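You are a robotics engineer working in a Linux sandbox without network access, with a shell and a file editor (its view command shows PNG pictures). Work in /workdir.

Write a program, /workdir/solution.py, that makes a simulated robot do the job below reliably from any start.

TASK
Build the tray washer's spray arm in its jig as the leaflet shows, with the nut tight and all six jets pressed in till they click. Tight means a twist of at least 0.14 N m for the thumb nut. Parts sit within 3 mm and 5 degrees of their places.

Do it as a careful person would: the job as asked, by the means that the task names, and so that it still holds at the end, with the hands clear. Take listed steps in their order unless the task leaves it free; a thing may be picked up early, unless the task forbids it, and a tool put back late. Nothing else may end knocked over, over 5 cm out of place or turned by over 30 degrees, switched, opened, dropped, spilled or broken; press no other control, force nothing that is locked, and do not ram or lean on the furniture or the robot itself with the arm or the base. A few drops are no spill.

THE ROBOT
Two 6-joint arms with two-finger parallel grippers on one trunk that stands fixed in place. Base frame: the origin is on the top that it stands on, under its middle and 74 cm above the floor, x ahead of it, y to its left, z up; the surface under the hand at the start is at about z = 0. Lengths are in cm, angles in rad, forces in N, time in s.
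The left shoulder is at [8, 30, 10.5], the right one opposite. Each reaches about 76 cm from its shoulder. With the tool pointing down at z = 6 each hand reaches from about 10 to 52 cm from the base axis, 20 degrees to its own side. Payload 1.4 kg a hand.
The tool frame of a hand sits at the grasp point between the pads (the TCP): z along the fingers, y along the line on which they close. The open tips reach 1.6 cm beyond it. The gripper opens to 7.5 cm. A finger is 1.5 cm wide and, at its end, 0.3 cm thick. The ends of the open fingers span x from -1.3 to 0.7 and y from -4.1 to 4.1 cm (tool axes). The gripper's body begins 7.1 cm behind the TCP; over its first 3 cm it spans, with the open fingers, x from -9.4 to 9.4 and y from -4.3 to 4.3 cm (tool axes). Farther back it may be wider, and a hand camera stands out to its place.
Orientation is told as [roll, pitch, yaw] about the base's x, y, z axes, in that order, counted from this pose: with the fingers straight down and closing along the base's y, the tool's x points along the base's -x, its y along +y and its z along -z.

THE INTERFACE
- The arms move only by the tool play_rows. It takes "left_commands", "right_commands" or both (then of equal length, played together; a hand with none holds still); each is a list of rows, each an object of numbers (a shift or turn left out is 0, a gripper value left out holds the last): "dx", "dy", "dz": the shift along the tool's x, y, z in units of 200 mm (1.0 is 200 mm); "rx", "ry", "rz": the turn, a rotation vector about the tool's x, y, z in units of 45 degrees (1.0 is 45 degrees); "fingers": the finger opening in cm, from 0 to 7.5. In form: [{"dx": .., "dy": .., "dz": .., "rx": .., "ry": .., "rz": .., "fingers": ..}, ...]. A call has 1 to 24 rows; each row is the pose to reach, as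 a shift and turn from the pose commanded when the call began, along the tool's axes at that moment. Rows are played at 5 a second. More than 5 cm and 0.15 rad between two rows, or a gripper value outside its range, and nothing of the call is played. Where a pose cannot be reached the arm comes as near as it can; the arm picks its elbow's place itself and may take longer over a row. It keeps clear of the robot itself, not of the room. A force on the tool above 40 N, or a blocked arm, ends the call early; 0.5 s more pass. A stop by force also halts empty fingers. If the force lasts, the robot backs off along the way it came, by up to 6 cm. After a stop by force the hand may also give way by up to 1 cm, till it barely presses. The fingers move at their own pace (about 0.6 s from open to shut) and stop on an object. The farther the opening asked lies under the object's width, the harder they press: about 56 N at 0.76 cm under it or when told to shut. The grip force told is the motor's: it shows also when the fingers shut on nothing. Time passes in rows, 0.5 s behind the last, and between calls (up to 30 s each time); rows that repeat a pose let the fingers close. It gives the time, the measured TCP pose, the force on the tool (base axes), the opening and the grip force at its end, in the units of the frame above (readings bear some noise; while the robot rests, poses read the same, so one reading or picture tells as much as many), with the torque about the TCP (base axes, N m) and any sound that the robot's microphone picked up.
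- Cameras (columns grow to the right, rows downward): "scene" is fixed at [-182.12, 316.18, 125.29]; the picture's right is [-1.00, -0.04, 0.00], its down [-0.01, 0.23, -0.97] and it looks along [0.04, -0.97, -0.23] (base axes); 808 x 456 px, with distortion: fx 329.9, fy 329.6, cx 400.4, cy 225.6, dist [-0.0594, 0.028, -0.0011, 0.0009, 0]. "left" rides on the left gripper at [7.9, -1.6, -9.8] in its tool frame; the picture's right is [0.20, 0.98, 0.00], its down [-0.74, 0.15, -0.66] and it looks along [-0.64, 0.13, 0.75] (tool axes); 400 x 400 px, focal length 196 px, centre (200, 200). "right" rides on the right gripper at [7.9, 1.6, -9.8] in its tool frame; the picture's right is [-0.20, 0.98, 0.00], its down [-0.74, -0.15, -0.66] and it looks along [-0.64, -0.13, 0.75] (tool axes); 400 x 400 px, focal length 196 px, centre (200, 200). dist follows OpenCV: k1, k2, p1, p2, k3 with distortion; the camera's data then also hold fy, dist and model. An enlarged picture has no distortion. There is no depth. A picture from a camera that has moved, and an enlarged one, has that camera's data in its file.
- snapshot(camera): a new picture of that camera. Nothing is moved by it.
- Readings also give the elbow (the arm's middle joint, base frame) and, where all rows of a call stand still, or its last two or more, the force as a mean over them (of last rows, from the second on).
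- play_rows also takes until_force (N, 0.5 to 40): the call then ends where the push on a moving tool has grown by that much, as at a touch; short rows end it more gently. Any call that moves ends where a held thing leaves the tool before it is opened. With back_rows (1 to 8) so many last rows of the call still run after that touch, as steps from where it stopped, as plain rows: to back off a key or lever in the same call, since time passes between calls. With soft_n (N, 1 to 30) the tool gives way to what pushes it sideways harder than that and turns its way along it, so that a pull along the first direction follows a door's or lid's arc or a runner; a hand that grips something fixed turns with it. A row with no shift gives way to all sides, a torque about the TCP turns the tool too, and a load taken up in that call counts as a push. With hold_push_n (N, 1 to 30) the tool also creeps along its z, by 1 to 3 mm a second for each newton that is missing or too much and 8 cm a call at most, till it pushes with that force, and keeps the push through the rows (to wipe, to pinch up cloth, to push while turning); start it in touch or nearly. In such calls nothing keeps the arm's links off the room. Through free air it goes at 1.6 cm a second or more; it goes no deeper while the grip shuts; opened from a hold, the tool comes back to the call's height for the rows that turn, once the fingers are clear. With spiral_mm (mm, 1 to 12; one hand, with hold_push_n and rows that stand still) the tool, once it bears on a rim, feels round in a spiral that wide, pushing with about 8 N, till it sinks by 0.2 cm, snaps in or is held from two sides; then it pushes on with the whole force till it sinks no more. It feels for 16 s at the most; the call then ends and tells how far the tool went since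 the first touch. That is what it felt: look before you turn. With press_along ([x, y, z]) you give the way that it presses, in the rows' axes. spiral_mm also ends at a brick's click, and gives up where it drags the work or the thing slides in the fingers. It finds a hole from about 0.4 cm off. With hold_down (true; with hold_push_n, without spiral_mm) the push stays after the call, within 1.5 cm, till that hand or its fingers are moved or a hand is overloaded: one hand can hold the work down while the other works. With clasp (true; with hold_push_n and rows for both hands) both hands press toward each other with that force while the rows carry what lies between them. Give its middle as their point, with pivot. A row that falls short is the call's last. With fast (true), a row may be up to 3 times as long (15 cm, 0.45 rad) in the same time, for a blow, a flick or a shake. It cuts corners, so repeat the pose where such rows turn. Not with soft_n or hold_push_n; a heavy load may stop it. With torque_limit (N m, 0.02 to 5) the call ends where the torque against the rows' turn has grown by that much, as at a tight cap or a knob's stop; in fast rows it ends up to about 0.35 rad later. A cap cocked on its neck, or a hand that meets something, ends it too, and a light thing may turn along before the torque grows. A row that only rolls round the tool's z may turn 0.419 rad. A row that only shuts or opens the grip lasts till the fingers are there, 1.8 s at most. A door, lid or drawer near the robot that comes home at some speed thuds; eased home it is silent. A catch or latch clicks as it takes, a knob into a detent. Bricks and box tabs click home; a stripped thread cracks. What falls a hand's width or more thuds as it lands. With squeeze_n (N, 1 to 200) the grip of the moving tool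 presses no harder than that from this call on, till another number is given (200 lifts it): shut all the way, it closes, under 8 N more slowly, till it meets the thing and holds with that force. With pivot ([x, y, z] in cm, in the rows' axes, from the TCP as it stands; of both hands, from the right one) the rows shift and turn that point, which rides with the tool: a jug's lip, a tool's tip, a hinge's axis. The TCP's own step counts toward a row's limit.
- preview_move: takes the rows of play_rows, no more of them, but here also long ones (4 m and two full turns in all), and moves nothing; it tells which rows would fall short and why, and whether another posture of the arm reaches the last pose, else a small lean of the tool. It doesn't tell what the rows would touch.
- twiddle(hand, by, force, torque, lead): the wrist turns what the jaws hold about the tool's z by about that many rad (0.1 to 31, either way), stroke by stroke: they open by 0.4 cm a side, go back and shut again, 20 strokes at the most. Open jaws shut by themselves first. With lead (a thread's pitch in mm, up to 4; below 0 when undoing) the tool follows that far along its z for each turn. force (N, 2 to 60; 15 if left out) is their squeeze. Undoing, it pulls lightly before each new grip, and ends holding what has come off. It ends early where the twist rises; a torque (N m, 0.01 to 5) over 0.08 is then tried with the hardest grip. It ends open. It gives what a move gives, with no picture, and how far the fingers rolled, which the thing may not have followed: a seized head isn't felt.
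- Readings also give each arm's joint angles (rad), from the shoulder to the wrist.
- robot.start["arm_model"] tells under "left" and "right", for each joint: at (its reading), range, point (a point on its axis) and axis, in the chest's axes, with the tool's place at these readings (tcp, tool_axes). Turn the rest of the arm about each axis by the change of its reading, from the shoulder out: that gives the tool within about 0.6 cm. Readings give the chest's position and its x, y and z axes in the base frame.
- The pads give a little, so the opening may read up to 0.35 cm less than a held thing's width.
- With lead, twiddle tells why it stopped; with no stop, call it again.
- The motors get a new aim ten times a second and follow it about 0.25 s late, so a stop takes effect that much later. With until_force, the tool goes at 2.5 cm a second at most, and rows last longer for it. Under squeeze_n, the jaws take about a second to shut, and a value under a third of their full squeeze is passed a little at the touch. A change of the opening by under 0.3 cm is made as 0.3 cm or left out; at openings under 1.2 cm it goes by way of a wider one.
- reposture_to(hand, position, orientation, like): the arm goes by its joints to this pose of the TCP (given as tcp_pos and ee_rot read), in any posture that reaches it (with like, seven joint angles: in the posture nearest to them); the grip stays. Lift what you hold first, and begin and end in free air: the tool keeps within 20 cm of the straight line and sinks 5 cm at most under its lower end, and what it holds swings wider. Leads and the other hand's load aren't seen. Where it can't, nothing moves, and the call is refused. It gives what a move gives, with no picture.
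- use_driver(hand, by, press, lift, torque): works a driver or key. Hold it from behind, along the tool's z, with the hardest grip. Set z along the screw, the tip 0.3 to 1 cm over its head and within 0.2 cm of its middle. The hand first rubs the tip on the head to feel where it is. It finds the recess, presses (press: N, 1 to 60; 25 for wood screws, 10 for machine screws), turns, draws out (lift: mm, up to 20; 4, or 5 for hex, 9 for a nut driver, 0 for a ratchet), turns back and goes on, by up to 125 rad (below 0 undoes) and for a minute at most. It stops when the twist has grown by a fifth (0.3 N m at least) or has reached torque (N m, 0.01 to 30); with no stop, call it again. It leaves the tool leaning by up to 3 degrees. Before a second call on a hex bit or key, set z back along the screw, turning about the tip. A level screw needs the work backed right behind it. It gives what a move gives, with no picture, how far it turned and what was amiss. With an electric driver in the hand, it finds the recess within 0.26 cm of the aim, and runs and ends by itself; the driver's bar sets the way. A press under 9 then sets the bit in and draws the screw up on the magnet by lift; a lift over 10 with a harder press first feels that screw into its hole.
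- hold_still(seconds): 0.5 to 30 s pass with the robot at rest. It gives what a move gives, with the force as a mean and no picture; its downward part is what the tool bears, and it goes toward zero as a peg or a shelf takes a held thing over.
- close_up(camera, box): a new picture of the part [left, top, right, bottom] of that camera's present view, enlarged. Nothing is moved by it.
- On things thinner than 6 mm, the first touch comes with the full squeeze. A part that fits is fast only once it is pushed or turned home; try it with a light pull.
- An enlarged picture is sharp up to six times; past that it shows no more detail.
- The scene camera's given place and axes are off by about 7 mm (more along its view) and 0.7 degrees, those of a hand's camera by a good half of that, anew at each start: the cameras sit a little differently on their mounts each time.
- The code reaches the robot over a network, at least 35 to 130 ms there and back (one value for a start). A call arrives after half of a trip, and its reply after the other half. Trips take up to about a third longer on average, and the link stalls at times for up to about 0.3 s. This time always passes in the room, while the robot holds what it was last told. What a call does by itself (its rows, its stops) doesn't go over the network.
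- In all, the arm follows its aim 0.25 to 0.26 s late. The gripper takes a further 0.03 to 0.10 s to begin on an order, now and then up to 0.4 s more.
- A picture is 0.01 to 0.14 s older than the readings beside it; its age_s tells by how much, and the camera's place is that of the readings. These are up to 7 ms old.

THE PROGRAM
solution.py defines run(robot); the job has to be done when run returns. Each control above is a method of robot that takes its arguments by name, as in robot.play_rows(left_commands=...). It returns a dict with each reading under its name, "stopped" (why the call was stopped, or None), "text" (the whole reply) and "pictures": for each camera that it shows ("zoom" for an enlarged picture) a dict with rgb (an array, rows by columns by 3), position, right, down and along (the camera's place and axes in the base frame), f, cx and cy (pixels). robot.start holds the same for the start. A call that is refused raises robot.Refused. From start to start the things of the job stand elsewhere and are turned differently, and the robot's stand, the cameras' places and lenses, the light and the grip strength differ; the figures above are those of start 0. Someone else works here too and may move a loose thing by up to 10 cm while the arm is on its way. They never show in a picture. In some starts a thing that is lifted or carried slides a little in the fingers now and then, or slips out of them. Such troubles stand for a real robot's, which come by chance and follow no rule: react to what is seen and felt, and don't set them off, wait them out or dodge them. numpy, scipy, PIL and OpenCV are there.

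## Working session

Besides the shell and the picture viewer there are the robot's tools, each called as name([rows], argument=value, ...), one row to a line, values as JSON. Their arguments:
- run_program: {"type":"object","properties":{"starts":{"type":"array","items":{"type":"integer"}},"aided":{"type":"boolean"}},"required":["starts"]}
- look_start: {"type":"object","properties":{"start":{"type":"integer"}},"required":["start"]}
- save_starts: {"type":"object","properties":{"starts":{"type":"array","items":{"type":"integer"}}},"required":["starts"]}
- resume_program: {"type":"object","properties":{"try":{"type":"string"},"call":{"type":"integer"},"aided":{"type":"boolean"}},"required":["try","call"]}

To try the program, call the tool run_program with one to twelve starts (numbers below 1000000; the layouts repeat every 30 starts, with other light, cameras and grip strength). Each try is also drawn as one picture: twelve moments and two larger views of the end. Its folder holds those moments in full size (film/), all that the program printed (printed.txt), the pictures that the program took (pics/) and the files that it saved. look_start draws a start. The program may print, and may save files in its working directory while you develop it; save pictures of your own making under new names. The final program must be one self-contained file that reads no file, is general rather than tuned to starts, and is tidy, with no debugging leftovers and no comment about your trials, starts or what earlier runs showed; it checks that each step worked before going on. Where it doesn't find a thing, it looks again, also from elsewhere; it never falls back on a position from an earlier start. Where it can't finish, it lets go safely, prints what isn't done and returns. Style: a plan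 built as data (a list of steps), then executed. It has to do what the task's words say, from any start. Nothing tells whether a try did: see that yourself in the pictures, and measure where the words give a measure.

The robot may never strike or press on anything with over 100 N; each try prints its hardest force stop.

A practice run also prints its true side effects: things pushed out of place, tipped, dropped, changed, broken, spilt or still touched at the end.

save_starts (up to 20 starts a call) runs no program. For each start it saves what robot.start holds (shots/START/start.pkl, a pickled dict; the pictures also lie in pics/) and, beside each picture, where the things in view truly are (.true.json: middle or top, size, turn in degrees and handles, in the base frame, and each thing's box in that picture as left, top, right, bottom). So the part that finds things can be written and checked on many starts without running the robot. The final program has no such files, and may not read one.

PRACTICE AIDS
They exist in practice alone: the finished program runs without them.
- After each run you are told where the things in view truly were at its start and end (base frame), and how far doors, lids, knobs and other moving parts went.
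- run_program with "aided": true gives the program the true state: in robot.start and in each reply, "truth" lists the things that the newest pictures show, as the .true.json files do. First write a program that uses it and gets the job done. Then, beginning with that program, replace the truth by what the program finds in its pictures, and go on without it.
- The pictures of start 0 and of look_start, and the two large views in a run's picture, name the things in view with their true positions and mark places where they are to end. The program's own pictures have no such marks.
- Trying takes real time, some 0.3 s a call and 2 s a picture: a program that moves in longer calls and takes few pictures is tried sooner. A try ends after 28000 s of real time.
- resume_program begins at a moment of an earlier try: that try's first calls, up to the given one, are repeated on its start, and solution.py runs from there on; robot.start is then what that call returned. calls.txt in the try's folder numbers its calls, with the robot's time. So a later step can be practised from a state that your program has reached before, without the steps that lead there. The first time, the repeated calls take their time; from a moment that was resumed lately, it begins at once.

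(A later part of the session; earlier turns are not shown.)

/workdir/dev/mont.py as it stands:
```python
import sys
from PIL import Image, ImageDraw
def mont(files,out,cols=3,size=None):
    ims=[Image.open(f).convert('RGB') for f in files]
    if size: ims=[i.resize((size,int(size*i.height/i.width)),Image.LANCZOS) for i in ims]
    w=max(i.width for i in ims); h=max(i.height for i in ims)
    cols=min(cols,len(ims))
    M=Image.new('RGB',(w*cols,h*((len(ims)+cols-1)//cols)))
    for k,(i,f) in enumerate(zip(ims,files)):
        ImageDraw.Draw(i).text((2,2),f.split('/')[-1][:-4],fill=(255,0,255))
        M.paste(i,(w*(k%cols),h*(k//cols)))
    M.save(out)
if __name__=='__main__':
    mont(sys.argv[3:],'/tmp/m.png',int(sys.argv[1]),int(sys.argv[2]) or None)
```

```bash
cd /workdir; cat src/h_handling.py
```

```text
# ------------------------------------------------------------------------------------------------
# Handling the parts
# ------------------------------------------------------------------------------------------------

FULL_GRIP = 200                     # lifts the limit on the squeeze
PUSHES = (33, 36, 38)               # the hardest push of each try at a firm fit
FLEX = 0.04                         # how far the readings run ahead of the pads, per newton
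TWIST = 0.33                        # the nut's 0.14 N m, the wrist's friction, and a reserve


class Hands(Body):
    """What the robot can do with a single part."""

    def look(self, arm, thing):
        """Measures a thing in an enlarged picture; tells whether it is where it was expected."""
        picture = self.snap(arm) if thing.kind == "tube" else self.zoom(arm, thing.corners)
        return self.scene.measure(picture, thing, slack=SLID if thing.hand else NUDGED)

    def inspect(self, thing):
        """Takes a close look at how a loose thing lies."""
        scene = self.scene
        arm, tool = self.planner.viewpoint(thing)
        if arm is None:
            scene.things.remove(thing)
            raise Trouble(f"no hand can look at the {thing.kind}")
        self.travel(arm, tool, 6.0)
        scene.review([self.snap(arm)])
        if thing not in scene.things:
            raise Trouble(f"the {thing.kind} has been moved")
        if not (self.look(arm, thing) if thing.kind == "tube"
                else scene.identify(self.zoom(arm, thing.corners, 1.8), thing)):
            scene.things.remove(thing)
            raise Trouble(f"the {thing.kind} is not where it seemed to be")
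        thing.inspected = True

    def pick(self, arm, thing, grasp):
        """Takes a thing from where it lies and lifts it."""
        def over(height):
            return shift(z=height) @ thing.pose @ grasp.tool

        thing.inspected = False
        thing.tried.append((arm, grasp.tool))
        self.travel(arm, over(LIFT), self.planner.opening(arm, thing, grasp))
        arm.way_out = over(LIFT)
        for height, within in ((1.6, 0.15), (0, 0.08)):
            if not self.look(arm, thing):
                raise Trouble(f"the {thing.kind} does not lie as expected")
            if height:
                self.glide(arm, over(LIFT), 0.3)
            if self.glide(arm, over(height), within, rounds=4, until_force=20):
                raise Trouble("the fingers have met something")
        self.look(arm, thing)
        self.glide(arm, over(0), 0.1, rounds=2)
        say("# at grasp", six(inv(over(0)) @ arm.pose))
        self.grip(arm, thing, grasp)
        self.withdraw(arm, LIFT * Z)
        self.check_hold(arm, thing)

    def grip(self, arm, thing, grasp):
        """Shuts the fingers, which centres the thing between them."""
        thing.pass_to(arm)
        thing.grasp = grasp
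        self.set_fingers(arm, 0)
        say("# grip", thing.kind, arm.gap, grasp.width, six(thing.value @ grasp.held))
        if not self.holds(arm, thing):
            thing.pass_to(None)
            raise Trouble(f"the fingers have missed the {thing.kind}")
        thing.stir((0.04, 0.6, 0.04, 0.08, 0.03, 0.4))
        self.scene.belief.absorb(lambda: six(thing.value @ grasp.held)[1::2] / (0.03, 0.015, 0.015),
                                 [thing])

    @staticmethod
    def holds(arm, thing):
        return abs(arm.gap + 0.12 - thing.grasp.width) < 0.35

    def check_hold(self, arm, thing):
        """Makes sure that a thing is still in the fingers, and finds out how."""
        thing.stir(0.06 * SLID)
        if not (self.holds(arm, thing) and self.look(arm, thing)):
            raise Trouble(f"the {thing.kind} has slipped in the fingers")

    def withdraw(self, arm, way):
        self.glide(arm, pose(way) @ arm.pose, 0.5, rounds=2)
        arm.way_out = None

    def let_go(self, arm, thing):
        """Opens the fingers a little."""
        self.ease(arm)
        thing.pass_to(None)
        self.set_fingers(arm, max(thing.grasp.width, arm.gap) + 0.8)

    def touch(self, arm, tool, direction, end, steered):
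        """Moves in short steps along a line of poses, tool(way left), till the way left is down to
        an end or the tool bears on something.  Beyond steered it lets itself be led aside.  Gives
        the way left."""
        def left():
            return (tool(0) - arm.pose)[:3, 3] @ direction

        arm.aim, friction, lag = arm.joints, 1.0, 0.0
        while left() > end + 0.03 and lag < 2.4:
            before = left()
            step = min(before - end + 0.08, 0.3 if before > steered - 0.6 else 0.6)
            target = tool(before - step)
            if before < steered:
                target[:3, 3] = arm.pose[:3, 3] + step * direction
            stopped = self.step_to(arm, target)
            moved, push = before - left(), -arm.force @ direction
            lag = max(lag + step - moved, 0)
            say("#  touch left %.2f lag %.2f" % (left(), lag), six(inv(tool(left())) @ arm.pose),
                arm.force)
            if stopped or (moved < step / 2 and push > friction + 4):
                break
            if moved > step / 2:
                friction = np.clip(push, 1, 4)
        return left()

    def feel_round(self, arm, direction):
        """Lets the tool seek the hole whose rim it bears on."""
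        self.play(arm, [arm.joints], rest=2, hold_push_n=9, spiral_mm=4,
                  press_along=(arm.pose[:3, :3].T @ direction).tolist())

    def push(self, arm, tool, direction, hardest):
        """Pushes on along a line of poses, harder and harder, till the part snaps in or has slid
        to its end.  Gives the way left."""
        def left():
            return (tool(0) - arm.pose)[:3, 3] @ direction

        aside = pose((arm.pose - tool(left()))[:3, 3])
        force, sliding = max(-arm.force @ direction, 4), np.inf
        while force < hardest and "snap" not in self.heard:
            before = left()
            if before < -0.4 - FLEX * force or (before < 0 and force > sliding + 7):
                break
            posture = arm.joints_for(aside @ tool(before - 0.15))
            stopped = self.bear(arm, posture + arm.chain.lead(posture, force * direction))
            say("#  push %.0f left %.2f" % (force, left()), six(inv(aside @ tool(left())) @ arm.pose),
                arm.force, self.heard)
            if stopped:
                break
            if before - left() > 0.25:
                sliding = force
            else:
                force += 2
        way = -np.inf if "snap" in self.heard else left()
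        self.ease(arm)
        return way

    def lay_down(self, arm, thing, place):
        """Lays a held thing on the table."""
        def tool(height):
            return shift(z=height) @ place @ thing.grasp.held

        lower = max(-carry(tool(0) @ thing.value, thing.shape.corners)[:, 2].min(), 0)
        self.travel(arm, tool(LIFT + lower))
        arm.way_out = arm.pose
        self.glide(arm, tool(0.7 + lower), 0.2, rounds=2)
        self.touch(arm, tool, -Z, -0.4, 0.3)
        self.let_go(arm, thing)
        self.withdraw(arm, LIFT * Z)
        thing.put(place, (0.4, 0.4, 0.03, 0.01, 0.01, 0.1))
        thing.inspected, thing.tried = self.look(arm, thing), []

    def sight(self, arm, thing, seat):
        """Measures a part and its seat in one picture; tells whether both were there."""
        reach = 6.2 if thing.kind in JETS else 2.2
        spots = [seat.pose(0, before)[:3, 3] + seat.base.pose[:3, :3] @ side
                 for before in (0, seat.mouth) for side in (reach * X, -reach * X, 2.2 * Y, -2.2 * Y)]
        picture = self.zoom(arm, np.vstack(spots + [thing.pose[:3, 3]]), 0.3)
        found = [self.scene.measure(picture, other) for other in seat.things]
        return self.scene.measure(picture, thing, slack=SLID if thing.hand else None) and any(found)

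    def line_up(self, arm, thing, seat, tool):
        """Brings a held part in line with its seat, just short of it."""
        for before in (0.9, 0.6, 0.4, 0.3, 0.3, 0.3):
            if not self.sight(arm, thing, seat) and before < 0.5:
                raise Trouble(f"the {thing.kind} and its seat do not show")
            miss = norm(np.cross((tool(0) - arm.pose)[:3, 3], seat.direction))
            say("# miss", miss)
            if before < 0.35 and miss < 0.07:
                break
            self.glide(arm, tool(seat.clear + before), 0.05, rounds=2)
        mark("aimed")

    def enter(self, arm, thing, seat, tool):
        """Starts a part that is in line into its seat, as far as a light push takes it."""
        direction, end = seat.direction, seat.stop - 0.4
        entered = min(seat.stop + 0.25, seat.mouth - 0.3)
        first = self.touch(arm, tool, direction, end, seat.mouth - 0.1)
        if first < entered:
            return
        self.feel_round(arm, direction)
        left = (tool(0) - arm.pose)[:3, 3] @ direction
        say("# felt", first, left, six(inv(tool(left)) @ arm.pose), arm.force)
        if seat.firm and (left < entered + 0.15 or first - left > 0.4 or "snap" in self.heard):
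            return
        self.ease(arm)
        if seat.firm or self.touch(arm, tool, direction, end, np.inf) > entered:
            raise Trouble(f"the {thing.kind} does not go in")

    def insert(self, arm, thing, seat, angle):
        """Brings a held part home into its seat, lets it go and checks how it sits."""
        def tool(before):
            return seat.pose(angle, before) @ inv(thing.value)

        self.travel(arm, tool(seat.clear + 1.3))
        arm.way_out = arm.pose
        self.check_hold(arm, thing)
        seat.pivot.stir(SHAKEN)
        self.scene.review([self.snap(arm)])
        self.line_up(arm, thing, seat, tool)
        self.heard = ""
        self.enter(arm, thing, seat, tool)
        for hardest in PUSHES if seat.firm else [None]:
            if seat.firm and self.push(arm, tool, seat.direction, hardest) > seat.mouth - 0.45:
                raise Trouble(f"the {thing.kind} is stuck before its seat")
            self.let_go(arm, thing)
            self.withdraw(arm, 2.5 * Z)
            seat.pivot.stir(SHAKEN)
            left = self.way_left(arm, thing, seat, angle, 0 if seat.firm else seat.stop)
            if "snap" in self.heard if thing.kind in JETS else left < seat.limit:
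                thing.seat = seat
                return
            if not seat.firm or left > seat.mouth or hardest == PUSHES[-1]:
                break
            arm.way_out = arm.pose
            self.glide(arm, thing.pose @ thing.grasp.held, 0.1, until_force=20)
            self.grip(arm, thing, thing.grasp)
            arm.aim = arm.joints
        if left < seat.limit:
            thing.seat = seat
            return print(f"A {thing.kind} is pressed in all the way, but no click was heard.")
        thing.stir(ROUGHLY)
        raise Trouble(f"the {thing.kind} does not sit as it should")

    def way_left(self, arm, thing, seat, angle, guess):
        """Measures how far before its end a part is in its seat; inf if it does not show there."""
        for retry in (False, True):
            if retry:
                self.glide(arm, shift(z=1.5) @ arm.pose, 0.5, rounds=1)
            self.scene.belief.recast(thing, lambda: seat.pose(angle, guess), seat.things)
            thing.loosen(np.r_[np.where(seat.way, 0.2 + retry, 0.05), 0.01, 0.01,
                               0.03 / thing.shape.radius])
            if self.sight(arm, thing, seat):
                say("# seated", six(inv(seat.pose(angle)) @ thing.pose))
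                return (seat.pose(angle) - thing.pose)[:3, 3] @ seat.direction
        return np.inf

    def screw(self, nut):
        """Turns the nut down its thread, stroke by stroke, till it is tight."""
        seat, hold = nut.seat, grasps("nut")[0].held
        arm, turns = self.planner.stroke(nut, hold)
        left = (seat.pose(0) - nut.pose)[:3, 3] @ seat.direction

        def tool(angle, above=0.0):
            return seat.pose(angle, max(left, 0) + above) @ hold

        def sweep(angles, **options):
            return self.play(arm, arm.joints_for(np.array([tool(a) for a in angles])), **options)

        self.travel(arm, tool(turns[0], 2.5), 4.4)
        arm.way_out = arm.pose
        for _ in range(int(70 / (turns[0] - turns[-1]))):
            left = self.way_left(arm, nut, seat, 0, left)
            if left > 1.2:
                raise Trouble("the nut is not on its thread")
            self.glide(arm, tool(turns[0]), 0.1, rounds=3)
            self.set_fingers(arm, 0, squeeze_n=36)
            if left > 0.35:
                self.step_to(arm, shift(z=-0.45) @ arm.pose)
            stopped = sweep(turns[1:], torque_limit=0.2)
            angle = turns[np.argmin([norm(tool(a) - arm.pose) for a in turns])]
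            say("# stroke", left, stopped, angle - turns[0], arm.torque, arm.force)
            tight = bool(stopped) and self.twist(arm, seat, angle - turns[-1])
            self.set_fingers(arm, 4.4, squeeze_n=FULL_GRIP)
            if tight:
                self.withdraw(arm, 2.5 * Z)
                return self.way_left(arm, nut, seat, 0, 0) < 0.25
            sweep(turns[turns >= angle][::-1])
            self.glide(arm, tool(turns[0]), 0.15, rounds=2)
        raise Trouble("the nut does not get tight")

    def twist(self, arm, seat, most):
        """Turns the nut on in small steps; tells whether it takes the twist for tight."""
        self.set_fingers(arm, 0, squeeze_n=FULL_GRIP)
        axis = seat.pose(0)
        for _ in range(min(int(most / 0.04) + 3, 16)):
            say("#  twist", arm.torque)
            if arm.torque[2] > TWIST:
                return True
            self.step_to(arm, axis @ turn(-Z * 0.04) @ inv(axis) @ arm.pose)
        return False
```

```bash
cd /workdir; cat src/i_job.py; cat dev/hooks.py; cat dev/lg.sh dev/rp.sh dev/build.py
```

```text
# ------------------------------------------------------------------------------------------------
# The job
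# ------------------------------------------------------------------------------------------------

def gap_between(a, b):
    return b.shape.distance(carry(inv(b.pose) @ a.pose, a.shape.points[::3])).min()


class Fitter(Hands):
    """The steps of the job.  Each makes one attempt and tells whether the step is done."""

    def __init__(self, robot):
        super().__init__(robot)
        self.target, self.fumbles = None, 0

    def find_things(self):
        def known():
            return all(map(self.scene.one, PATTERNS)) and not self.scene.missing()

        if self.scene.table is None:
            self.first_survey()
        else:
            self.survey(known)
        return known() or (self.surveys > 0 and all(map(self.scene.one, ("jig", "tube"))))

    def clear_jig(self):
        """Lays aside the parts that lie where the arm is to be built, or against other parts."""
        scene = self.scene
        if self.free_hands():
            return False
        back = inv(scene.one("jig").pose)
        for thing in sorted(scene.loose(), key=lambda thing: -thing.middle[2]):
            on_site = SITE.distance(carry(back, thing.corners)).min() < 0
            leaning = thing.kind in JETS and any(
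                gap_between(thing, other) < (0.3 if thing.inspected else 1.0)
                for other in scene.loose() if other.kind not in JETS)
            if (on_site and thing.kind not in ("axle", "tube") or leaning) and thing.setbacks < 4:
                self.target = thing
                if thing.inspected:
                    self.take(thing, ())
                else:
                    self.inspect(thing)
                return False
        return True

    def fit(self, kind):
        """Puts one part of a kind into its seat."""
        if self.free_hands(but=kind if self.fumbles < 2 else None):
            return False
        parts = [thing for thing in self.scene.every(kind) if thing.seat is None]
        if not parts:
            self.search(kind)
            return False
        thing = self.target = min(parts, key=lambda part: (
            not part.hand, part.setbacks, part is not self.target, not part.inspected))
        seats = seats_for(self.scene, kind)
        if not thing.hand and not thing.inspected:
            self.inspect(thing)
        if thing.kind != kind or not (thing.hand or self.take(thing, seats)):
            return False
        cost, seat, angle = self.planner.best_seat(thing.hand, thing, seats)
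        if np.isinf(cost):
            self.fumbles = 2
            raise Trouble(f"the {kind} cannot be fitted as it is held")
        self.insert(thing.hand, thing, seat, angle)
        return True

    def tighten(self, kind):
        if not self.screw(self.scene.one(kind)):
            raise Trouble(f"the {kind} jams above its seat")
        return True

    def rest(self):
        self.free_hands()
        for arm in self.arms:
            self.park(arm)
        return True

    def take(self, thing, seats):
        """Picks a thing up.  Tells whether it is held for one of the seats; else it has been laid
        where it can be taken better."""
        move = self.planner.plan(thing, seats)
        if move.arm is None:
            raise Trouble(f"no hand can take the {thing.kind}")
        self.fumbles = 0
        self.pick(move.arm, thing, move.grasp)
        if move.spot is not None:
            self.lay_down(move.arm, thing, move.spot)
        return move.spot is None

    def free_hands(self, but=None):
        """Lays down what the hands hold; tells whether there was anything."""
        held = [thing for thing in self.scene.things if thing.hand and thing.kind != but]
        for thing in held:
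            ways = [(0, thing.hand, thing.grasp)]
            move = self.planner.detour(thing, ways, self.planner.homeward(thing, ()))
            if move.arm is None:
                raise Trouble(f"there is no place for the {thing.kind}")
            self.lay_down(thing.hand, thing, move.spot)
        return bool(held)

    def search(self, kind):
        """Looks for a part: first round the place where one was lost, then all over the table."""
        def found():
            return any(thing.kind == kind for thing in self.scene.loose())

        lost, self.target = self.target, None
        if lost and lost not in self.scene.things:
            arm, tool = self.planner.viewpoint(lost, (15, 19))
            if arm:
                self.travel(arm, tool, 7.5)
                self.scene.review([self.snap(arm)])
        if not found():
            self.survey(found)

    def recover(self):
        """Takes the hands clear after a failed attempt, and notes what they have lost."""
        self.fumbles += 1
        if self.target:
            self.target.setbacks += 1
        for arm in self.arms:
            thing = self.load(arm)
            if arm.way_out is not None and thing:
                self.ease(arm)
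            if thing and arm.gap < 0.4:
                thing.pass_to(None)
                thing.put(resting(thing.kind, *thing.middle[:2], 0), ROUGHLY)
                self.scene.things.remove(thing)
            elif not thing and arm.grip > 5:
                self.set_fingers(arm, arm.gap + 1.0, squeeze_n=FULL_GRIP)
            if arm.way_out is not None:
                way_out, arm.way_out = arm.way_out, None
                self.glide(arm, way_out, 0.5, rounds=3)


Step = collections.namedtuple("Step", "words action arguments attempts")

PLAN = [
    Step("find the jig and the parts", Fitter.find_things, (), 4),
    Step("clear the jig", Fitter.clear_jig, (), 40),
    Step("set the axle into the jig's pocket", Fitter.fit, ("axle",), 16),
    Step("put the bearing ring over the axle", Fitter.fit, ("ring",), 16),
    Step("lay the spray tube over the axle", Fitter.fit, ("tube",), 16),
    Step("put the thumb nut on", Fitter.fit, ("nut",), 16),
    Step("tighten the thumb nut", Fitter.tighten, ("nut",), 4),
    *[Step("push an end stopper in", Fitter.fit, ("stopper",), 16)] * COUNTS["stopper"],
    *[Step("press a blue jet in", Fitter.fit, ("blue jet",), 16)] * COUNTS["blue jet"],
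    *[Step("press a red jet in", Fitter.fit, ("red jet",), 16)] * COUNTS["red jet"],
    Step("take the hands clear", Fitter.rest, (), 3),
]


def carry_out(fitter, step):
    """Makes attempts at a step; gives None when it is done, else the last trouble."""
    trouble, shaken = "it took too many attempts", False
    for _ in range(step.attempts):
        try:
            if shaken:
                shaken = False
                fitter.recover()
            if step.action(fitter, *step.arguments):
                return None
        except (Trouble, fitter.robot.Refused, np.linalg.LinAlgError, cv2.error) as error:
            say("# TROUBLE", step.words, repr(error))
            trouble, shaken = str(error), True
    return trouble


def run(robot):
    execute(Fitter(robot), PLAN)


def execute(fitter, plan):
    for number, step in enumerate(plan):
        mark(number, step)
        trouble = carry_out(fitter, step)
        if trouble:
            print(f"Stopped, as {trouble}. Not done:", "; ".join(left.words for left in plan[number:]))
            carry_out(fitter, Step("back off", lambda fitter: fitter.recover() or True, (), 2))
            carry_out(fitter, PLAN[-1])
            return
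    print("The spray arm is built.")
import os,pickle,time,sys,traceback
np.set_printoptions(precision=2,suppress=True,linewidth=220)
_D=dict(calls=0,clock=0.0,fits=0,t0=time.time())
def say(*a):
    with open('log.txt','a') as f: print('%d'%_D['calls'],*[('%.2f'%x if isinstance(x,float) else x) for x in a],file=f)
_call=Body.call
def _logged(self,control,**kw):
    _D['calls']+=1
    r=_call(self,control,**kw); _D['clock']=r.get('clock',_D['clock'])
    if r.get('stopped') or 'heard' in r['text']: say('REPLY',r.get('stopped'),[l for l in r['text'].split('\n') if l.startswith('heard')])
    if r.get('truth'):
        _D['truth']=r['truth']
        with open('truth.txt','a') as f: print(_D['calls'],[[v for k,v in t.items() if k!='size'] for t in r['truth']],file=f)
    for h in ('left','right'):
        if h+'_commands' in kw:
            with open('moves.pkl','ab') as f: pickle.dump((_D['calls'],h,kw[h+'_commands'][-1],{k:r.get(k) for k in [h+'_'+x for x in ('tcp_pos','ee_rot','force','ft_torque','joint angles')]+['stopped']},len(kw)),f)
    with open('replies.txt','a') as f: print(_D['calls'],control,{k:(len(v) if 'commands' in k else v) for k,v in kw.items()},r['text'].replace('\n',' | '),file=f)
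    return r
Body.call=_logged
def _draw(p,items):
    im=(255*(p.rgb/255.)**.75).astype(np.uint8)
    for S,T,bl,col in items:
        for u in Edges(p,S,None,T,bl).pixels: cv2.circle(im,tuple(np.round(u).astype(int)),1 if p.f>300 else 0,col,-1)
    return im
_fit=Scene.fit
def _shown(self,picture,thing):
    f=_fit(self,picture,thing)
    if _D.get('live'):
        T=self.relation(picture,thing)[0](); d=six(inv(T)@f.pose)
        say('   fit',thing.kind,'q %.2f ev %.0f/%.0f strain %.1f'%(f.quality,f.evidence,f.expected,getattr(f,'strain',-1)),np.r_[thing.pose[:3,:3]@d[:3],np.degrees(thing.pose[:3,:3]@d[3:])])
        os.makedirs('fits',exist_ok=True)
        if not hasattr(picture,'items'): picture.items=[]; picture.no=_D['calls']
        picture.items.append((thing.shape,f.pose,self.blockers(picture,thing.shape,T,[thing]),(0,255,0) if f.quality>.5 else (255,0,255)))
        cv2.imwrite('fits/%04d.jpg'%picture.no,_draw(picture,picture.items)[:,:,::-1])
    return f
Scene.fit=_shown
class _P(pickle.Pickler):
    def persistent_id(s,o):
        if isinstance(o,Shape): return next((k for k in SHAPES if SHAPES[k] is o),None)
        if o is _D['robot']: return 'robot'
        if isinstance(o,type) and o.__name__ in globals() and globals()[o.__name__] is o and o.__module__.startswith('<'): return 'class:'+o.__name__
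class _U(pickle.Unpickler):
    def persistent_load(s,k): return _D.get('robot') if k=='robot' else globals()[k[6:]] if k.startswith('class:') else SHAPES[k]
def mark(name,step=None):
    if step: name='STEP %d %s'%(len(PLAN)-_D.get('plan',len(PLAN))+name,step.words)
    say('MARK',name,'clock %.0f real %.0f'%(_D['clock'],time.time()-_D['t0']),'cpu %.0f'%time.process_time())
    os.makedirs('state',exist_ok=True); B=_D['body']
    for a in B.arms: a.view.levels={}; a.view.__dict__.pop('items',None)
    with open('state/%d.pkl'%_D['calls'],'wb') as f: _P(f).dump(B)
def restore(robot,run,call):
    _D.update(robot=robot,calls=call,live=True)
    B=_D['body']=_U(open('/workdir/runs/%s/state/%d.pkl'%(run,call),'rb')).load(); return B
_init=Body.__init__
def _keep(self,robot):
    _D.update(robot=robot,body=self); _init(self,robot)
Body.__init__=_keep
_survey=Body.first_survey
def _survey2(self):
    _D['live']=False; _survey(self); _D['live']=True
Body.first_survey=_survey2
def resume(robot,run,call,step):
    B=restore(robot,run,call); _D['plan']=len(PLAN)-step; execute(B,PLAN[step:])
#!/bin/bash
# lg.sh RUN FROM [TO] [grep-out pattern]
awk -v a=$2 -v b=${3:-99999} '$1>=a && $1<=b' /workdir/runs/$1/log.txt | grep -v -E "${4:-^$}" | sed -E 's/ +/ /g; s/\[ /[/g; s/ \]/]/g; s/-0\. /0 /g; s/0\. /0 /g; s/ # / /' | cut -c1-150
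#!/bin/bash
# rp.sh RUN FROM TO ARM
awk -v a=$2 -v b=$3 '$1>=a && $1<=b' /workdir/runs/$1/replies.txt | python3 -c "
import sys,re
for l in sys.stdin:
    p=l.strip().split(' | '); other='right' if '$4'=='left' else 'left'
    print(' '.join(x.replace('$4_','').replace('finger_','') for x in p if not x.startswith((other+'_','chest','$4_joint','$4_elbow','$4 joints','$4_mean'))).replace(', ',',').replace('_commands','').replace('play_rows ','')[:${5:-260}])"
"""build.py [extra.py]: concatenates src into solution.py with dev hooks; build.py final: the tidy file."""
import glob,sys,re
src=''.join(open(f).read() for f in sorted(glob.glob('/workdir/src/[a-y]_*.py')))
if sys.argv[1:]==['final']:
    import ast
    lines=src.split('\n'); drop=set()
    for n in ast.walk(ast.parse(src)):
        if isinstance(n,ast.Expr) and isinstance(n.value,ast.Call) and getattr(n.value.func,'id','')in('say','mark'):
            drop|=set(range(n.lineno-1,n.end_lineno))
    src='\n'.join(l for i,l in enumerate(lines) if i not in drop)
else:
    src+='\n\n'+open('/workdir/dev/hooks.py').read()
    for f in sys.argv[1:]: src+='\n\n'+open(f).read()
compile(src,'solution.py','exec')
open('/workdir/solution.py','w').write(src); print(len(src.split('\n')),'lines')
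```

```bash
cd /workdir; ls runs | tail -8; ls runs/031_start5; dev/lg.sh 031_start5 0 440 "   fit" | head -190
```

```text
027_start0
028_start0
029_start0
030_start0
031_start0
031_start1
031_start4
031_start5
calls.txt
film
film.png
fits
log.txt
moves.pkl
pics
printed.txt
replies.txt
solution.py
state
truth.txt
0 MARK STEP 0 find the jig and the parts clock 0 real 0 cpu 1
56 jig [0.72 0.36 0.38]
56 [1 1 1 1 1 1 1 1 1 1]
56 tube [0.93 0.71 0.51]
56 [1 1 1 1 1 1 1 1 1 1]
56 holder [0.94 0.93 0.93]
56 [1 1 1 1 1 1 1 1 1 1 1]
56 leaflet [1. 0.71 0.62]
56 [1 1 1 1 1 1]
56 ['axle 0.69 0', 'stopper 0.32 0', 'axle 0.67 75', 'stopper 0.21 270']
56 yellow [36. -27.6 1.] 1.0 axle 0.69
56 ['stopper 0.53 224', 'stopper 0.60 45', 'stopper 0.26 270', 'stopper 0.15 180']
56 yellow [10 3.2 1.] 1.0 stopper 0.60
56 ['stopper 0.50 14', 'stopper 0.62 195', 'stopper 0.12 330', 'stopper 0.19 59']
56 yellow [39.6 -17.6 1.] 1.0 stopper 0.62
56 ['ring 0.86 0']
56 white [12.4 -22.4 1.] 0.54 ring 0.86
56 ['nut 0.81 0']
56 black [39.2 -2. 1.] 0.77 nut 0.81
56 ['blue jet 0.71 0', 'blue jet 0.63 180', 'blue jet 0.26 135', 'blue jet 0.31 315']
56 blue [26. 15.6 1.] 1.0 blue jet 0.71
56 ['blue jet 0.77 270', 'blue jet 0.61 90', 'blue jet 0.31 135', 'blue jet 0.32 45']
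56 blue [15.6 7.2 1.] 1.0 blue jet 0.77
56 ['blue jet 0.82 135', 'blue jet 0.58 315', 'blue jet 0.34 0', 'blue jet 0.26 270']
56 blue [44.4 28.8 1.] 0.99 blue jet 0.82
56 ['blue jet 0.83 180', 'blue jet 0.34 0', 'blue jet 0.32 224', 'blue jet 0.27 45']
56 blue [18. 25.6 1.] 0.99 blue jet 0.83
56 ['red jet 0.89 75', 'red jet 0.26 239', 'red jet 0.20 285', 'red jet 0.20 195']
56 red [39.6 27.2 1.] 1.0 red jet 0.89
56 ['red jet 0.64 45', 'red jet 0.39 210', 'red jet 0.25 255', 'red jet 0.27 165']
56 red [38.8 6.8 1.] 0.93 red jet 0.64
56 MARK STEP 1 clear the jig clock 54 real 68 cpu 14
56 route 2.40 0 2 [5. 1.43]
59 ['red jet 0.55 29', 'red jet 0.20 210', 'red jet 0.14 255', 'red jet 0.11 165']
59 plan red jet [37.84 5.72 1.5] take [0 0.29] home [0.08 0.08] direct inf
59 route 1.20 0 2 [1.54 1.31]
70 at grasp [0 -0.05 0 0 0 -0.]
71 grip red jet 2.06 2.20 [0 0.05 0 0 0 0.]
73 route 2.60 0 2 [1.86 3.45]
77 touch left 0.34 lag 0.00 [0.04 0.02 -0.01 0 0 -0.] [-5.8 3.1 -1.5]
78 touch left 0.08 lag 0.04 [-0.04 0.06 0.01 0 0 0.] [1.7 -0.6 1.8]
79 touch left 0.07 lag 0.33 [-0.04 0.07 0.01 0 0 0.] [-0.1 -0.6 1.6]
80 touch left 0.06 lag 0.63 [-0.06 0.06 0.01 0 0.01 -0.] [1.2 -0.7 4.1]
81 touch left 0.06 lag 0.92 [-0.08 0.06 0.02 0 0 -0.] [-0.4 -0.2 4.2]
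82 touch left 0.05 lag 1.21 [-0.08 0.07 0.02 0 0 -0.] [0.1 -0.2 5.1]
83 touch left 0.05 lag 1.51 [-0.07 0.04 0.01 0 0 -0.] [0.5 -0.3 8.2]
88 MARK STEP 2 set the axle into the jig's pocket clock 108 real 110 cpu 18
88 route 2.40 0 2 [1.13 5.]
89 route 1.20 0 2 [5. 3.42]
93 ['axle 0.60 0', 'axle 0.53 75', 'stopper 0.17 300', 'stopper 0.11 14']
93 plan axle [37.44 -27.97 3.39] take [inf 0.] home [0.06 0.] direct 0.00
93 route 1.90 0 2 [2.48 1.97]
108 at grasp [-0.07 -0.05 -0.16 0 -0.01 -0.]
109 grip axle 1.50 1.60 [0.08 0.05 0.16 0 0.01 0.]
112 route 1.90 0 2 [3.54 1.33]
116 miss 0.26
119 miss 0.11
122 miss 0.04
125 miss 0.07
125 MARK aimed clock 151 real 150 cpu 22
126 touch left 1.21 lag 0.16 [-0.06 0.11 0 0 0 0.] [-3.4 -5. -4.3]
127 touch left 1.21 lag 0.46 [-0.04 0.11 0 0 0 0.01] [-0.5 0.4 0.3]
128 touch left 1.21 lag 0.77 [-0.02 0.1 0 0 0 -0.] [-0.6 1.7 1.9]
129 touch left 1.18 lag 1.04 [-0.02 0.09 0 0 0 -0.] [-3. -1.4 1.7]
130 touch left 1.17 lag 1.33 [-0.02 0.09 0 0 0 -0.] [-3.3 -0.8 2.7]
131 touch left 1.14 lag 1.60 [-0.02 0.08 0 0 0 -0.] [-3.2 -0.1 6.9]
132 felt 1.14 1.13 [-0.1 0.11 0 0.02 0.04 -0.01] [-2.3 -0.5 8.8]
134 touch left 1.18 lag 0.57 [-0.08 0.12 0 0.01 0.02 0.] [-1.6 -1.4 1.7]
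135 touch left 1.13 lag 1.11 [-0.05 0.05 0 0 0 0.01] [-2.2 -1.2 4.2]
136 touch left 1.12 lag 1.70 [-0.05 0.04 0 0 0 0.] [0 0.1 9.]
136 TROUBLE set the axle into the jig's pocket Trouble('the axle does not go in')
139 route 0.10 0 2 [1.4 1.32]
143 miss 0.19
146 miss 0.12
149 miss 0.03
152 miss 0.12
155 miss 0.09
157 miss 0.01
157 MARK aimed clock 194 real 201 cpu 24
158 touch left 1.14 lag 0.13 [0.01 -0.05 0 0 0 -0.] [1.5 0.9 -1.1]
159 touch left 1.06 lag 0.36 [-0.06 -0.13 0 0.01 0 -0.] [0.8 -1.5 -1.2]
160 touch left 0.94 lag 0.54 [-0.04 -0.22 0.01 0.01 0 -0.] [1.3 0.4 -0.8]
161 touch left 0.71 lag 0.61 [0.12 -0.2 0.01 0.01 0 0.] [0.6 0.3 -0.3]
162 touch left 0.37 lag 0.57 [0.14 -0.24 0.01 0 0 0.] [1.1 0.2 -1.]
163 touch left 0.24 lag 0.74 [0.11 -0.25 0.01 0 0 0.] [1. 1.4 1.1]
164 touch left 0.21 lag 1.31 [0.11 -0.26 0.01 0 0 0.] [-1.1 0.6 3.2]
165 touch left 0.18 lag 1.88 [0.11 -0.25 0.01 0 0 0.] [1.8 3.5 8.1]
169 seated [0.03 0.01 0.15 0.01 -0.02 0.]
169 MARK STEP 3 put the bearing ring over the axle clock 207 real 216 cpu 24
169 route 1.70 0 2 [1.42 2.33]
174 ['ring 0.86 0']
174 plan ring [12.76 -23.1 0.6] take [0 0.67] home [1.24 1.6] direct 2.47
174 route 7.70 1 3 [2.55 1.62]
187 at grasp [0.03 0.01 0.09 0 0 0.]
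188 grip ring 3.25 3.40 [-0.03 -0.01 -0.09 0 0 -0.]
190 route 1.70 0 2 [1.5 1.46]
195 miss 0.51
198 miss 0.28
201 miss 0.08
204 miss 0.08
207 miss 0.03
207 MARK aimed clock 252 real 258 cpu 31
208 touch left 5.37 lag 0.10 [-0.11 0.15 -0.02 -0.01 0 0.] [-1.5 0.2 -1.5]
209 touch left 5.08 lag 0.11 [-0.11 0.08 -0.02 0 0 0.] [-0.2 -0.9 -0.3]
210 touch left 4.88 lag 0.21 [-0.06 0.08 -0.01 0 0 0.] [0.7 -0.4 0.6]
211 touch left 4.54 lag 0.17 [0.17 0.01 0.03 0 0 -0.] [0.7 0.6 0.8]
212 touch left 4.29 lag 0.22 [0.14 -0.02 0.03 0.01 0 -0.] [-0.5 -0.5 1.2]
213 touch left 3.86 lag 0.09 [0.06 0.02 0.01 0 0 -0.] [1.1 0.5 0.8]
214 touch left 3.65 lag 0.18 [0.01 0.04 0 0 0 -0.] [0.7 1. 0.]
215 touch left 3.40 lag 0.23 [0.05 0.08 0.01 0 0.01 0.] [0.9 0.2 2.4]
216 touch left 3.16 lag 0.29 [0.02 0.03 0 0 0.01 0.] [0.4 0 0.4]
217 touch left 2.67 lag 0.40 [-0.03 0.1 -0.01 0 0 -0.] [0.3 -0.1 -0.2]
218 touch left 1.93 lag 0.26 [-0.07 0.09 -0.01 0 0 -0.] [1.3 0.5 1.4]
219 touch left 1.58 lag 0.51 [-0.07 0.06 -0.01 -0.01 0 -0.] [0.5 1.1 0.3]
220 touch left 0.92 lag 0.45 [-0.08 0.12 -0.01 -0.01 0 -0.] [-0.9 1.2 0.1]
221 touch left 0.21 lag 0.34 [-0.05 0.08 -0.01 0 0 0.] [0.9 0.5 0.8]
222 touch left -0.16 lag 0.57 [-0.06 0.12 -0.01 0 0 0.] [-0.2 -0.3 2.6]
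223 touch left -0.16 lag 0.89 [-0.06 0.12 -0.01 0 0 -0.] [0.6 -0.1 4.3]
224 touch left -0.16 lag 1.20 [-0.05 0.11 -0.01 0 0 -0.] [2.6 0.4 5.8]
225 touch left -0.18 lag 1.50 [-0.02 0.1 0 0 0 -0.] [0.4 -0.9 7.1]
229 seated [0.06 0 0.12 0 0.01 -0.02]
229 MARK STEP 4 lay the spray tube over the axle clock 274 real 278 cpu 32
229 route 1.80 0 2 [1.04 4.12]
233 plan tube [20.91 -7.03 1.31] take [0 0.] home [0.97 0.94] direct 0.94
233 route 2.20 0 2 [4.22 1.58]
244 at grasp [0.01 0.06 0.01 0 0 -0.]
245 grip tube 2.55 2.60 [-0.01 -0.06 -0.01 0 0 0.]
248 route 1.00 0 2 [3.6 1.45]
253 miss 0.04
256 miss 0.10
259 miss 0.13
262 miss 0.09
265 miss 0.10
268 miss 0.15
270 MARK aimed clock 315 real 315 cpu 34
271 touch left 4.18 lag 0.00 [0.05 0.1 -0.01 0 0 -0.] [0.6 0.1 -0.7]
272 touch left 4.17 lag 0.29 [0.07 0.05 -0.01 0 0 -0.] [-0.6 -1.3 -1.5]
273 touch left 3.91 lag 0.34 [-0.1 -0.1 0.02 0 -0.01 0.] [0.5 0.1 -0.3]
274 touch left 3.49 lag 0.22 [-0.03 0.01 0.01 0 0 0.] [-0.5 0.1 0.]
275 touch left 3.14 lag 0.16 [0.03 0.06 -0.01 0 0 0.] [1.9 2.6 0.5]
276 touch left 3.07 lag 0.39 [0.05 0.07 -0.01 0.01 0 -0.] [1.4 0.8 2.]
277 touch left 3.04 lag 0.67 [0.04 0.05 -0.01 0.01 0 -0.] [-0.5 -0.6 1.9]
278 touch left 3.02 lag 0.94 [0.01 0.08 0 0 0 -0.] [-1.9 -1.2 2.1]
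279 touch left 3.01 lag 1.23 [0.02 0.07 0 0 0 -0.] [-0.4 0.5 3.7]
280 touch left 3.00 lag 1.52 [0.02 0.07 0 0 0 -0.] [-1.5 -0.4 5.5]
281 felt 3.00 2.84 [0.03 0.05 -0.01 0.03 0 -0.01] [1.3 2.8 12.5]
285 touch left 2.76 lag 0.50 [-1.38 -0.77 0.28 0.02 -0.04 0.01] [-3.1 -4.9 -2.6]
286 touch left 2.65 lag 0.99 [-1.55 -0.82 0.32 0 0 -0.] [-4.1 -4.9 0.5]
287 touch left 2.63 lag 1.57 [-1.58 -0.81 0.33 0 0 -0.] [-1.8 -3.3 3.]
288 touch left 2.60 lag 2.14 [-1.6 -0.79 0.33 0 0 -0.] [-3.3 -3.8 5.5]
288 TROUBLE lay the spray tube over the axle Trouble('the tube does not go in')
291 route 0.10 0 2 [1.42 1.43]
295 miss 0.26
298 miss 0.07
301 miss 0.09
304 miss 0.05
304 MARK aimed clock 362 real 374 cpu 35
305 touch left 4.57 lag 0.20 [-0.03 0.03 0.01 0 -0.01 -0.] [-3.3 -3.9 -4.]
306 touch left 4.48 lag 0.42 [-0.08 -0.03 0.02 0 -0.01 -0.] [0.5 0.3 0.2]
307 touch left 3.98 lag 0.21 [0.02 -0.01 -0.01 0 0 -0.] [-3.4 -2.7 -2.8]
308 touch left 3.84 lag 0.37 [-0.02 -0.02 0.01 0 0 -0.] [-0.8 -0.1 -0.7]
309 touch left 3.36 lag 0.20 [-0.01 -0.01 0 0 0 0.01] [0.8 0.4 -0.6]
310 touch left 2.86 lag 0.00 [0.04 0.05 -0.01 -0.01 0 -0.] [2. 0.4 -1.8]
311 touch left 2.72 lag 0.17 [0.03 0 -0.01 0 0 0.] [1.1 0.5 -0.1]
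312 touch left 2.70 lag 0.45 [0.02 0 -0.01 0 0 0.] [0.7 1. 1.1]
313 touch left 2.69 lag 0.74 [0.02 0.02 0 0 0 -0.] [0 0.2 2.6]
314 touch left 2.68 lag 1.02 [0.01 0.02 0 0 0 -0.] [1.6 1.3 3.7]
315 touch left 2.67 lag 1.31 [0 0.02 0 0 0 -0.] [1.5 1.1 5.]
316 touch left 2.66 lag 1.60 [0.03 0 -0.01 0.01 0 0.01] [0.5 0 6.6]
317 felt 2.66 2.55 [0.02 -0.05 -0.01 0.04 0 -0.] [-1. -0.5 9.3]
319 touch left 2.64 lag 0.60 [-0.12 0.01 0.03 0.01 -0.02 0.] [-3.1 -2.3 3.6]
320 touch left 2.60 lag 1.15 [-0.13 -0.01 0.03 0.01 -0.01 0.] [-1.6 -2.2 4.8]
321 touch left 2.57 lag 1.72 [-0.11 -0.05 0.02 0.01 0 0.] [-2.2 -2.6 7.8]
321 TROUBLE lay the spray tube over the axle Trouble('the tube does not go in')
324 route 2.60 0 2 [1.27 3.48]
328 touch left 0.72 lag 0.00 [0.09 -0.02 -0.02 0 0 0.] [-0.6 0.3 -1.3]
329 touch left 0.49 lag 0.07 [-0.16 -0.07 0.03 0.01 -0.01 -0.] [0 0.1 -0.1]
330 touch left 0.32 lag 0.20 [-0.3 -0.07 0.06 0.01 -0.01 -0.] [0.8 -0.6 0.8]
331 touch left 0.24 lag 0.42 [-0.32 -0.11 0.07 0.01 -0.02 -0.] [-4. 1.3 0.2]
332 touch left 0.22 lag 0.70 [-0.38 -0.08 0.08 0 -0.01 0.] [-2.7 1.1 1.7]
333 touch left 0.21 lag 0.99 [-0.38 -0.11 0.08 0 -0.01 0.] [-2.3 0.9 3.3]
334 touch left 0.22 lag 1.30 [-0.35 -0.12 0.07 0 0 0.] [-1. 1. 5.7]
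338 plan tube [35.83 -35.3 1.31] take [inf 0.] home [0.94 0.91] direct 0.91
338 route 0.50 0 2 [1.33 1.61]
350 at grasp [-0.01 -0.05 0.05 0 0 0.]
351 grip tube 2.55 2.60 [0.01 0.05 -0.05 0 0 -0.]
353 route 2.40 0 2 [2.98 1.48]
359 miss 0.20
362 miss 0.11
365 miss 0.19
```

```bash
cd /workdir; dev/lg.sh 031_start5 112 132 ; ls runs/031_start5/fits | tr '\n' ' ' | cut -c1-600; python dev/mont.py 4 400 runs/031_start5/fits/{0113,0116,0122,0125,0149,0157,0169,0270}.jpg; grep -E "^(125|132|157|169|281|317) " runs/031_start5/truth.txt | cut -c1-400; head -1 runs/031_start5/truth.txt | cut -c1-1200
```

```text
112 fit axle q 0.75 ev 1034/1355 strain 1.9 [0.1 0.1 0.03 0.54 -0.22 -0.2]
112 route 1.90 0 2 [3.54 1.33]
114 fit axle q 0.71 ev 971/1363 strain 2.4 [-0.04 0.06 -0.1 -0.3 -0.11 -0.04]
115 fit jig q 0.81 ev 655/842 strain 8.5 [0.28 -0.04 0 0.9 0.16 0.23]
115 fit tube q 0.71 ev 519/732 strain 6.4 [-0.05 0.01 0.01 0.1 0.89 -0.37]
116 fit jig q 0.93 ev 2168/2326 strain 4.2 [0.08 -0.07 0.08 -0.4 -0.29 0.03]
116 fit axle q 0.66 ev 1035/1441 strain 23.9 [0.01 -0.03 0.05 -1.23 1. 0.38]
116 fit axle q 0.66 ev 1035/1460 strain 4.1 [0.01 -0.03 0.05 -1.39 1.1 0.4]
116 miss 0.26
119 fit jig q 0.92 ev 2172/2346 strain 4.9 [0.07 0.06 -0.01 -0.36 -0.6 -0.08]
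119 fit axle q 0.63 ev 1022/1475 strain 1.2 [0 -0.01 0.02 -0.45 0.3 0.09]
119 miss 0.11
122 fit jig q 0.95 ev 2221/2354 strain 3.5 [0.04 0.02 -0.03 -0.35 -0.43 -0.11]
122 fit axle q 0.66 ev 1054/1476 strain 0.7 [0 -0.01 0.01 -0.33 0.1 0.06]
122 miss 0.04
125 fit jig q 0.94 ev 2165/2307 strain 3.3 [0.04 -0.01 -0.02 -0.49 -0.23 -0.11]
125 fit axle q 0.63 ev 1028/1476 strain 0.7 [0 -0.01 0.01 -0.31 0.05 0.05]
125 miss 0.07
125 MARK aimed clock 151 real 150 cpu 22
126 touch left 1.21 lag 0.16 [-0.06 0.11 0 0 0 0.] [-3.4 -5. -4.3]
127 touch left 1.21 lag 0.46 [-0.04 0.11 0 0 0 0.01] [-0.5 0.4 0.3]
128 touch left 1.21 lag 0.77 [-0.02 0.1 0 0 0 -0.] [-0.6 1.7 1.9]
129 touch left 1.18 lag 1.04 [-0.02 0.09 0 0 0 -0.] [-3. -1.4 1.7]
130 touch left 1.17 lag 1.33 [-0.02 0.09 0 0 0 -0.] [-3.3 -0.8 2.7]
131 touch left 1.14 lag 1.60 [-0.02 0.08 0 0 0 -0.] [-3.2 -0.1 6.9]
132 felt 1.14 1.13 [-0.1 0.11 0 0.02 0.04 -0.01] [-2.3 -0.5 8.8]
0058.jpg 0059.jpg 0062.jpg 0064.jpg 0069.jpg 0073.jpg 0088.jpg 0093.jpg 0096.jpg 0101.jpg 0106.jpg 0112.jpg 0114.jpg 0115.jpg 0116.jpg 0119.jpg 0122.jpg 0125.jpg 0141.jpg 0142.jpg 0143.jpg 0146.jpg 0149.jpg 0152.jpg 0155.jpg 0157.jpg 0169.jpg 0173.jpg 0174.jpg 0178.jpg 0182.jpg 0187.jpg 0190.jpg 0193.jpg 0194.jpg 0195.jpg 0198.jpg 0201.jpg 0204.jpg 0207.jpg 0229.jpg 0232.jpg 0233.jpg 0235.jpg 0238.jpg 0243.jpg 0248.jpg 0251.jpg 0253.jpg 0256.jpg 0259.jpg 0262.jpg 0265.jpg 0268.jpg 0293.jpg 0295.jpg 0298.jpg 0301.jpg 0304.jpg 0338.jpg 0341.jpg 0345.jpg 0350.jpg 0353.jpg 0357.jpg 0359.jpg 0362.j
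125 [['brass axle', [32.1, -6.3, 5.8], 180.0, 2, [2.3, 9.3]], ['spray tube', [20.9, -7.3, 1.3], -93.0, 0, [0.0, 2.6]], ['end stopper', [8.8, 2.0, 1.0], -130.0, 0, [0.0, 1.9]], ['thumb nut', [39.3, -2.2, 0.8], -153.0, 0, [0.0, 1.6]], ['blue jet', [25.7, 15.4, 1.0], 1.0, 90, [0.0, 1.9]], ['blue jet', [45.0, 28.5, 1.0], 132.0, 90, [0.0, 1.9]], ['red jet', [43.6, 12.8, 1.1], -180.0, 90, [-0.4, 2.6]], 
132 [['brass axle', [32.0, -6.3, 5.7], -180.0, 3, [2.2, 9.2]], ['spray tube', [20.9, -7.3, 1.3], -93.0, 0, [0.0, 2.6]], ['end stopper', [8.8, 2.0, 1.0], -130.0, 0, [0.0, 1.9]], ['thumb nut', [39.3, -2.2, 0.8], -153.0, 0, [0.0, 1.6]], ['blue jet', [25.7, 15.4, 1.0], 1.0, 90, [0.0, 1.9]], ['blue jet', [45.0, 28.5, 1.0], 132.0, 90, [0.0, 1.9]], ['red jet', [43.6, 12.8, 1.1], -180.0, 90, [-0.4, 2.6]],
157 [['brass axle', [32.2, -6.3, 5.7], 180.0, 2, [2.3, 9.2]], ['spray tube', [20.9, -7.3, 1.3], -93.0, 0, [0.0, 2.6]], ['end stopper', [8.8, 2.0, 1.0], -130.0, 0, [0.0, 1.9]], ['thumb nut', [39.3, -2.2, 0.8], -153.0, 0, [0.0, 1.6]], ['blue jet', [25.7, 15.4, 1.0], 1.0, 90, [0.0, 1.9]], ['blue jet', [45.0, 28.5, 1.0], 132.0, 90, [0.0, 1.9]], ['red jet', [43.6, 12.8, 1.1], -180.0, 90, [-0.4, 2.6]], 
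169 [['brass axle', [32.5, -6.0, 4.6], 180.0, 0, [1.2, 8.0]], ['spray tube', [20.9, -7.3, 1.3], -93.0, 0, [0.0, 2.6]], ['end stopper', [8.8, 2.0, 1.0], -130.0, 0, [0.0, 1.9]], ['thumb nut', [39.3, -2.2, 0.8], -153.0, 0, [0.0, 1.6]], ['blue jet', [25.7, 15.4, 1.0], 1.0, 90, [0.0, 1.9]], ['blue jet', [45.0, 28.5, 1.0], 132.0, 90, [0.0, 1.9]], ['red jet', [43.6, 12.8, 1.1], -180.0, 90, [-0.4, 2.6]], 
281 [['brass axle', [32.6, -6.0, 4.6], -180.0, 0, [1.2, 8.0]], ['bearing ring', [32.6, -6.1, 3.2], 2.0, 0, [2.6, 3.8]], ['spray tube', [32.3, -6.0, 7.8], -90.0, 2, [6.2, 9.3]], ['end stopper', [8.8, 2.0, 1.0], -130.0, 0, [0.0, 1.9]], ['thumb nut', [39.3, -2.2, 0.8], -153.0, 0, [0.0, 1.6]], ['blue jet', [16.0, 7.4, 1.0], -85.0, 90, [0.0, 1.9]], ['blue jet', [18.0, 25.7, 1.0], -174.0, 90, [0.0, 1.9]
317 [['brass axle', [32.5, -6.0, 4.6], -180.0, 0, [1.2, 8.0]], ['bearing ring', [32.5, -6.0, 3.2], 5.0, 0, [2.6, 3.8]], ['spray tube', [32.2, -6.1, 7.7], -90.0, 2, [6.4, 9.1]], ['end stopper', [8.8, 2.0, 1.0], -130.0, 0, [0.0, 1.9]], ['thumb nut', [39.3, -2.2, 0.8], -153.0, 0, [0.0, 1.6]], ['blue jet', [16.0, 7.4, 1.0], -85.0, 90, [0.0, 1.9]], ['blue jet', [18.0, 25.7, 1.0], -174.0, 90, [0.0, 1.9]
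1 [['brass axle', [37.3, -28.2, 3.4], 92.0, 0, [0.0, 6.8]], ['spray tube', [20.9, -7.3, 1.3], -93.0, 0, [0.0, 2.6]], ['end stopper', [41.4, -17.0, 1.0], 18.0, 0, [0.0, 1.9]], ['blue jet', [45.0, 28.5, 1.0], 132.0, 90, [0.0, 1.9]], ['red jet', [39.8, 27.3, 1.1], -110.0, 90, [0.0, 2.2]], ['jet holder', [27.5, 25.0, 1.2], -90.0, 0, [0.0, 2.4]], ['leaflet', [58.7, -6.5, 13.3], -99.0, 0, [0.0, 26.5]]]Traceback (most recent call last):
  File "/workdir/dev/mont.py", line 14, in <module>
    mont(sys.argv[3:],'/tmp/m.png',int(sys.argv[1]),int(sys.argv[2]) or None)
    ~~~~^^^^^^^^^^^^^^^^^^^^^^^^^^^^^^^^^^^^^^^^^^^^^^^^^^^^^^^^^^^^^^^^^^^^^
  File "/workdir/dev/mont.py", line 4, in mont
    ims=[Image.open(f).convert('RGB') for f in files]
         ~~~~~~~~~~^^^
    fp = builtins.open(filename, "rb")
FileNotFoundError: [Errno 2] No such file or directory: 'runs/031_start5/fits/0113.jpg'
```

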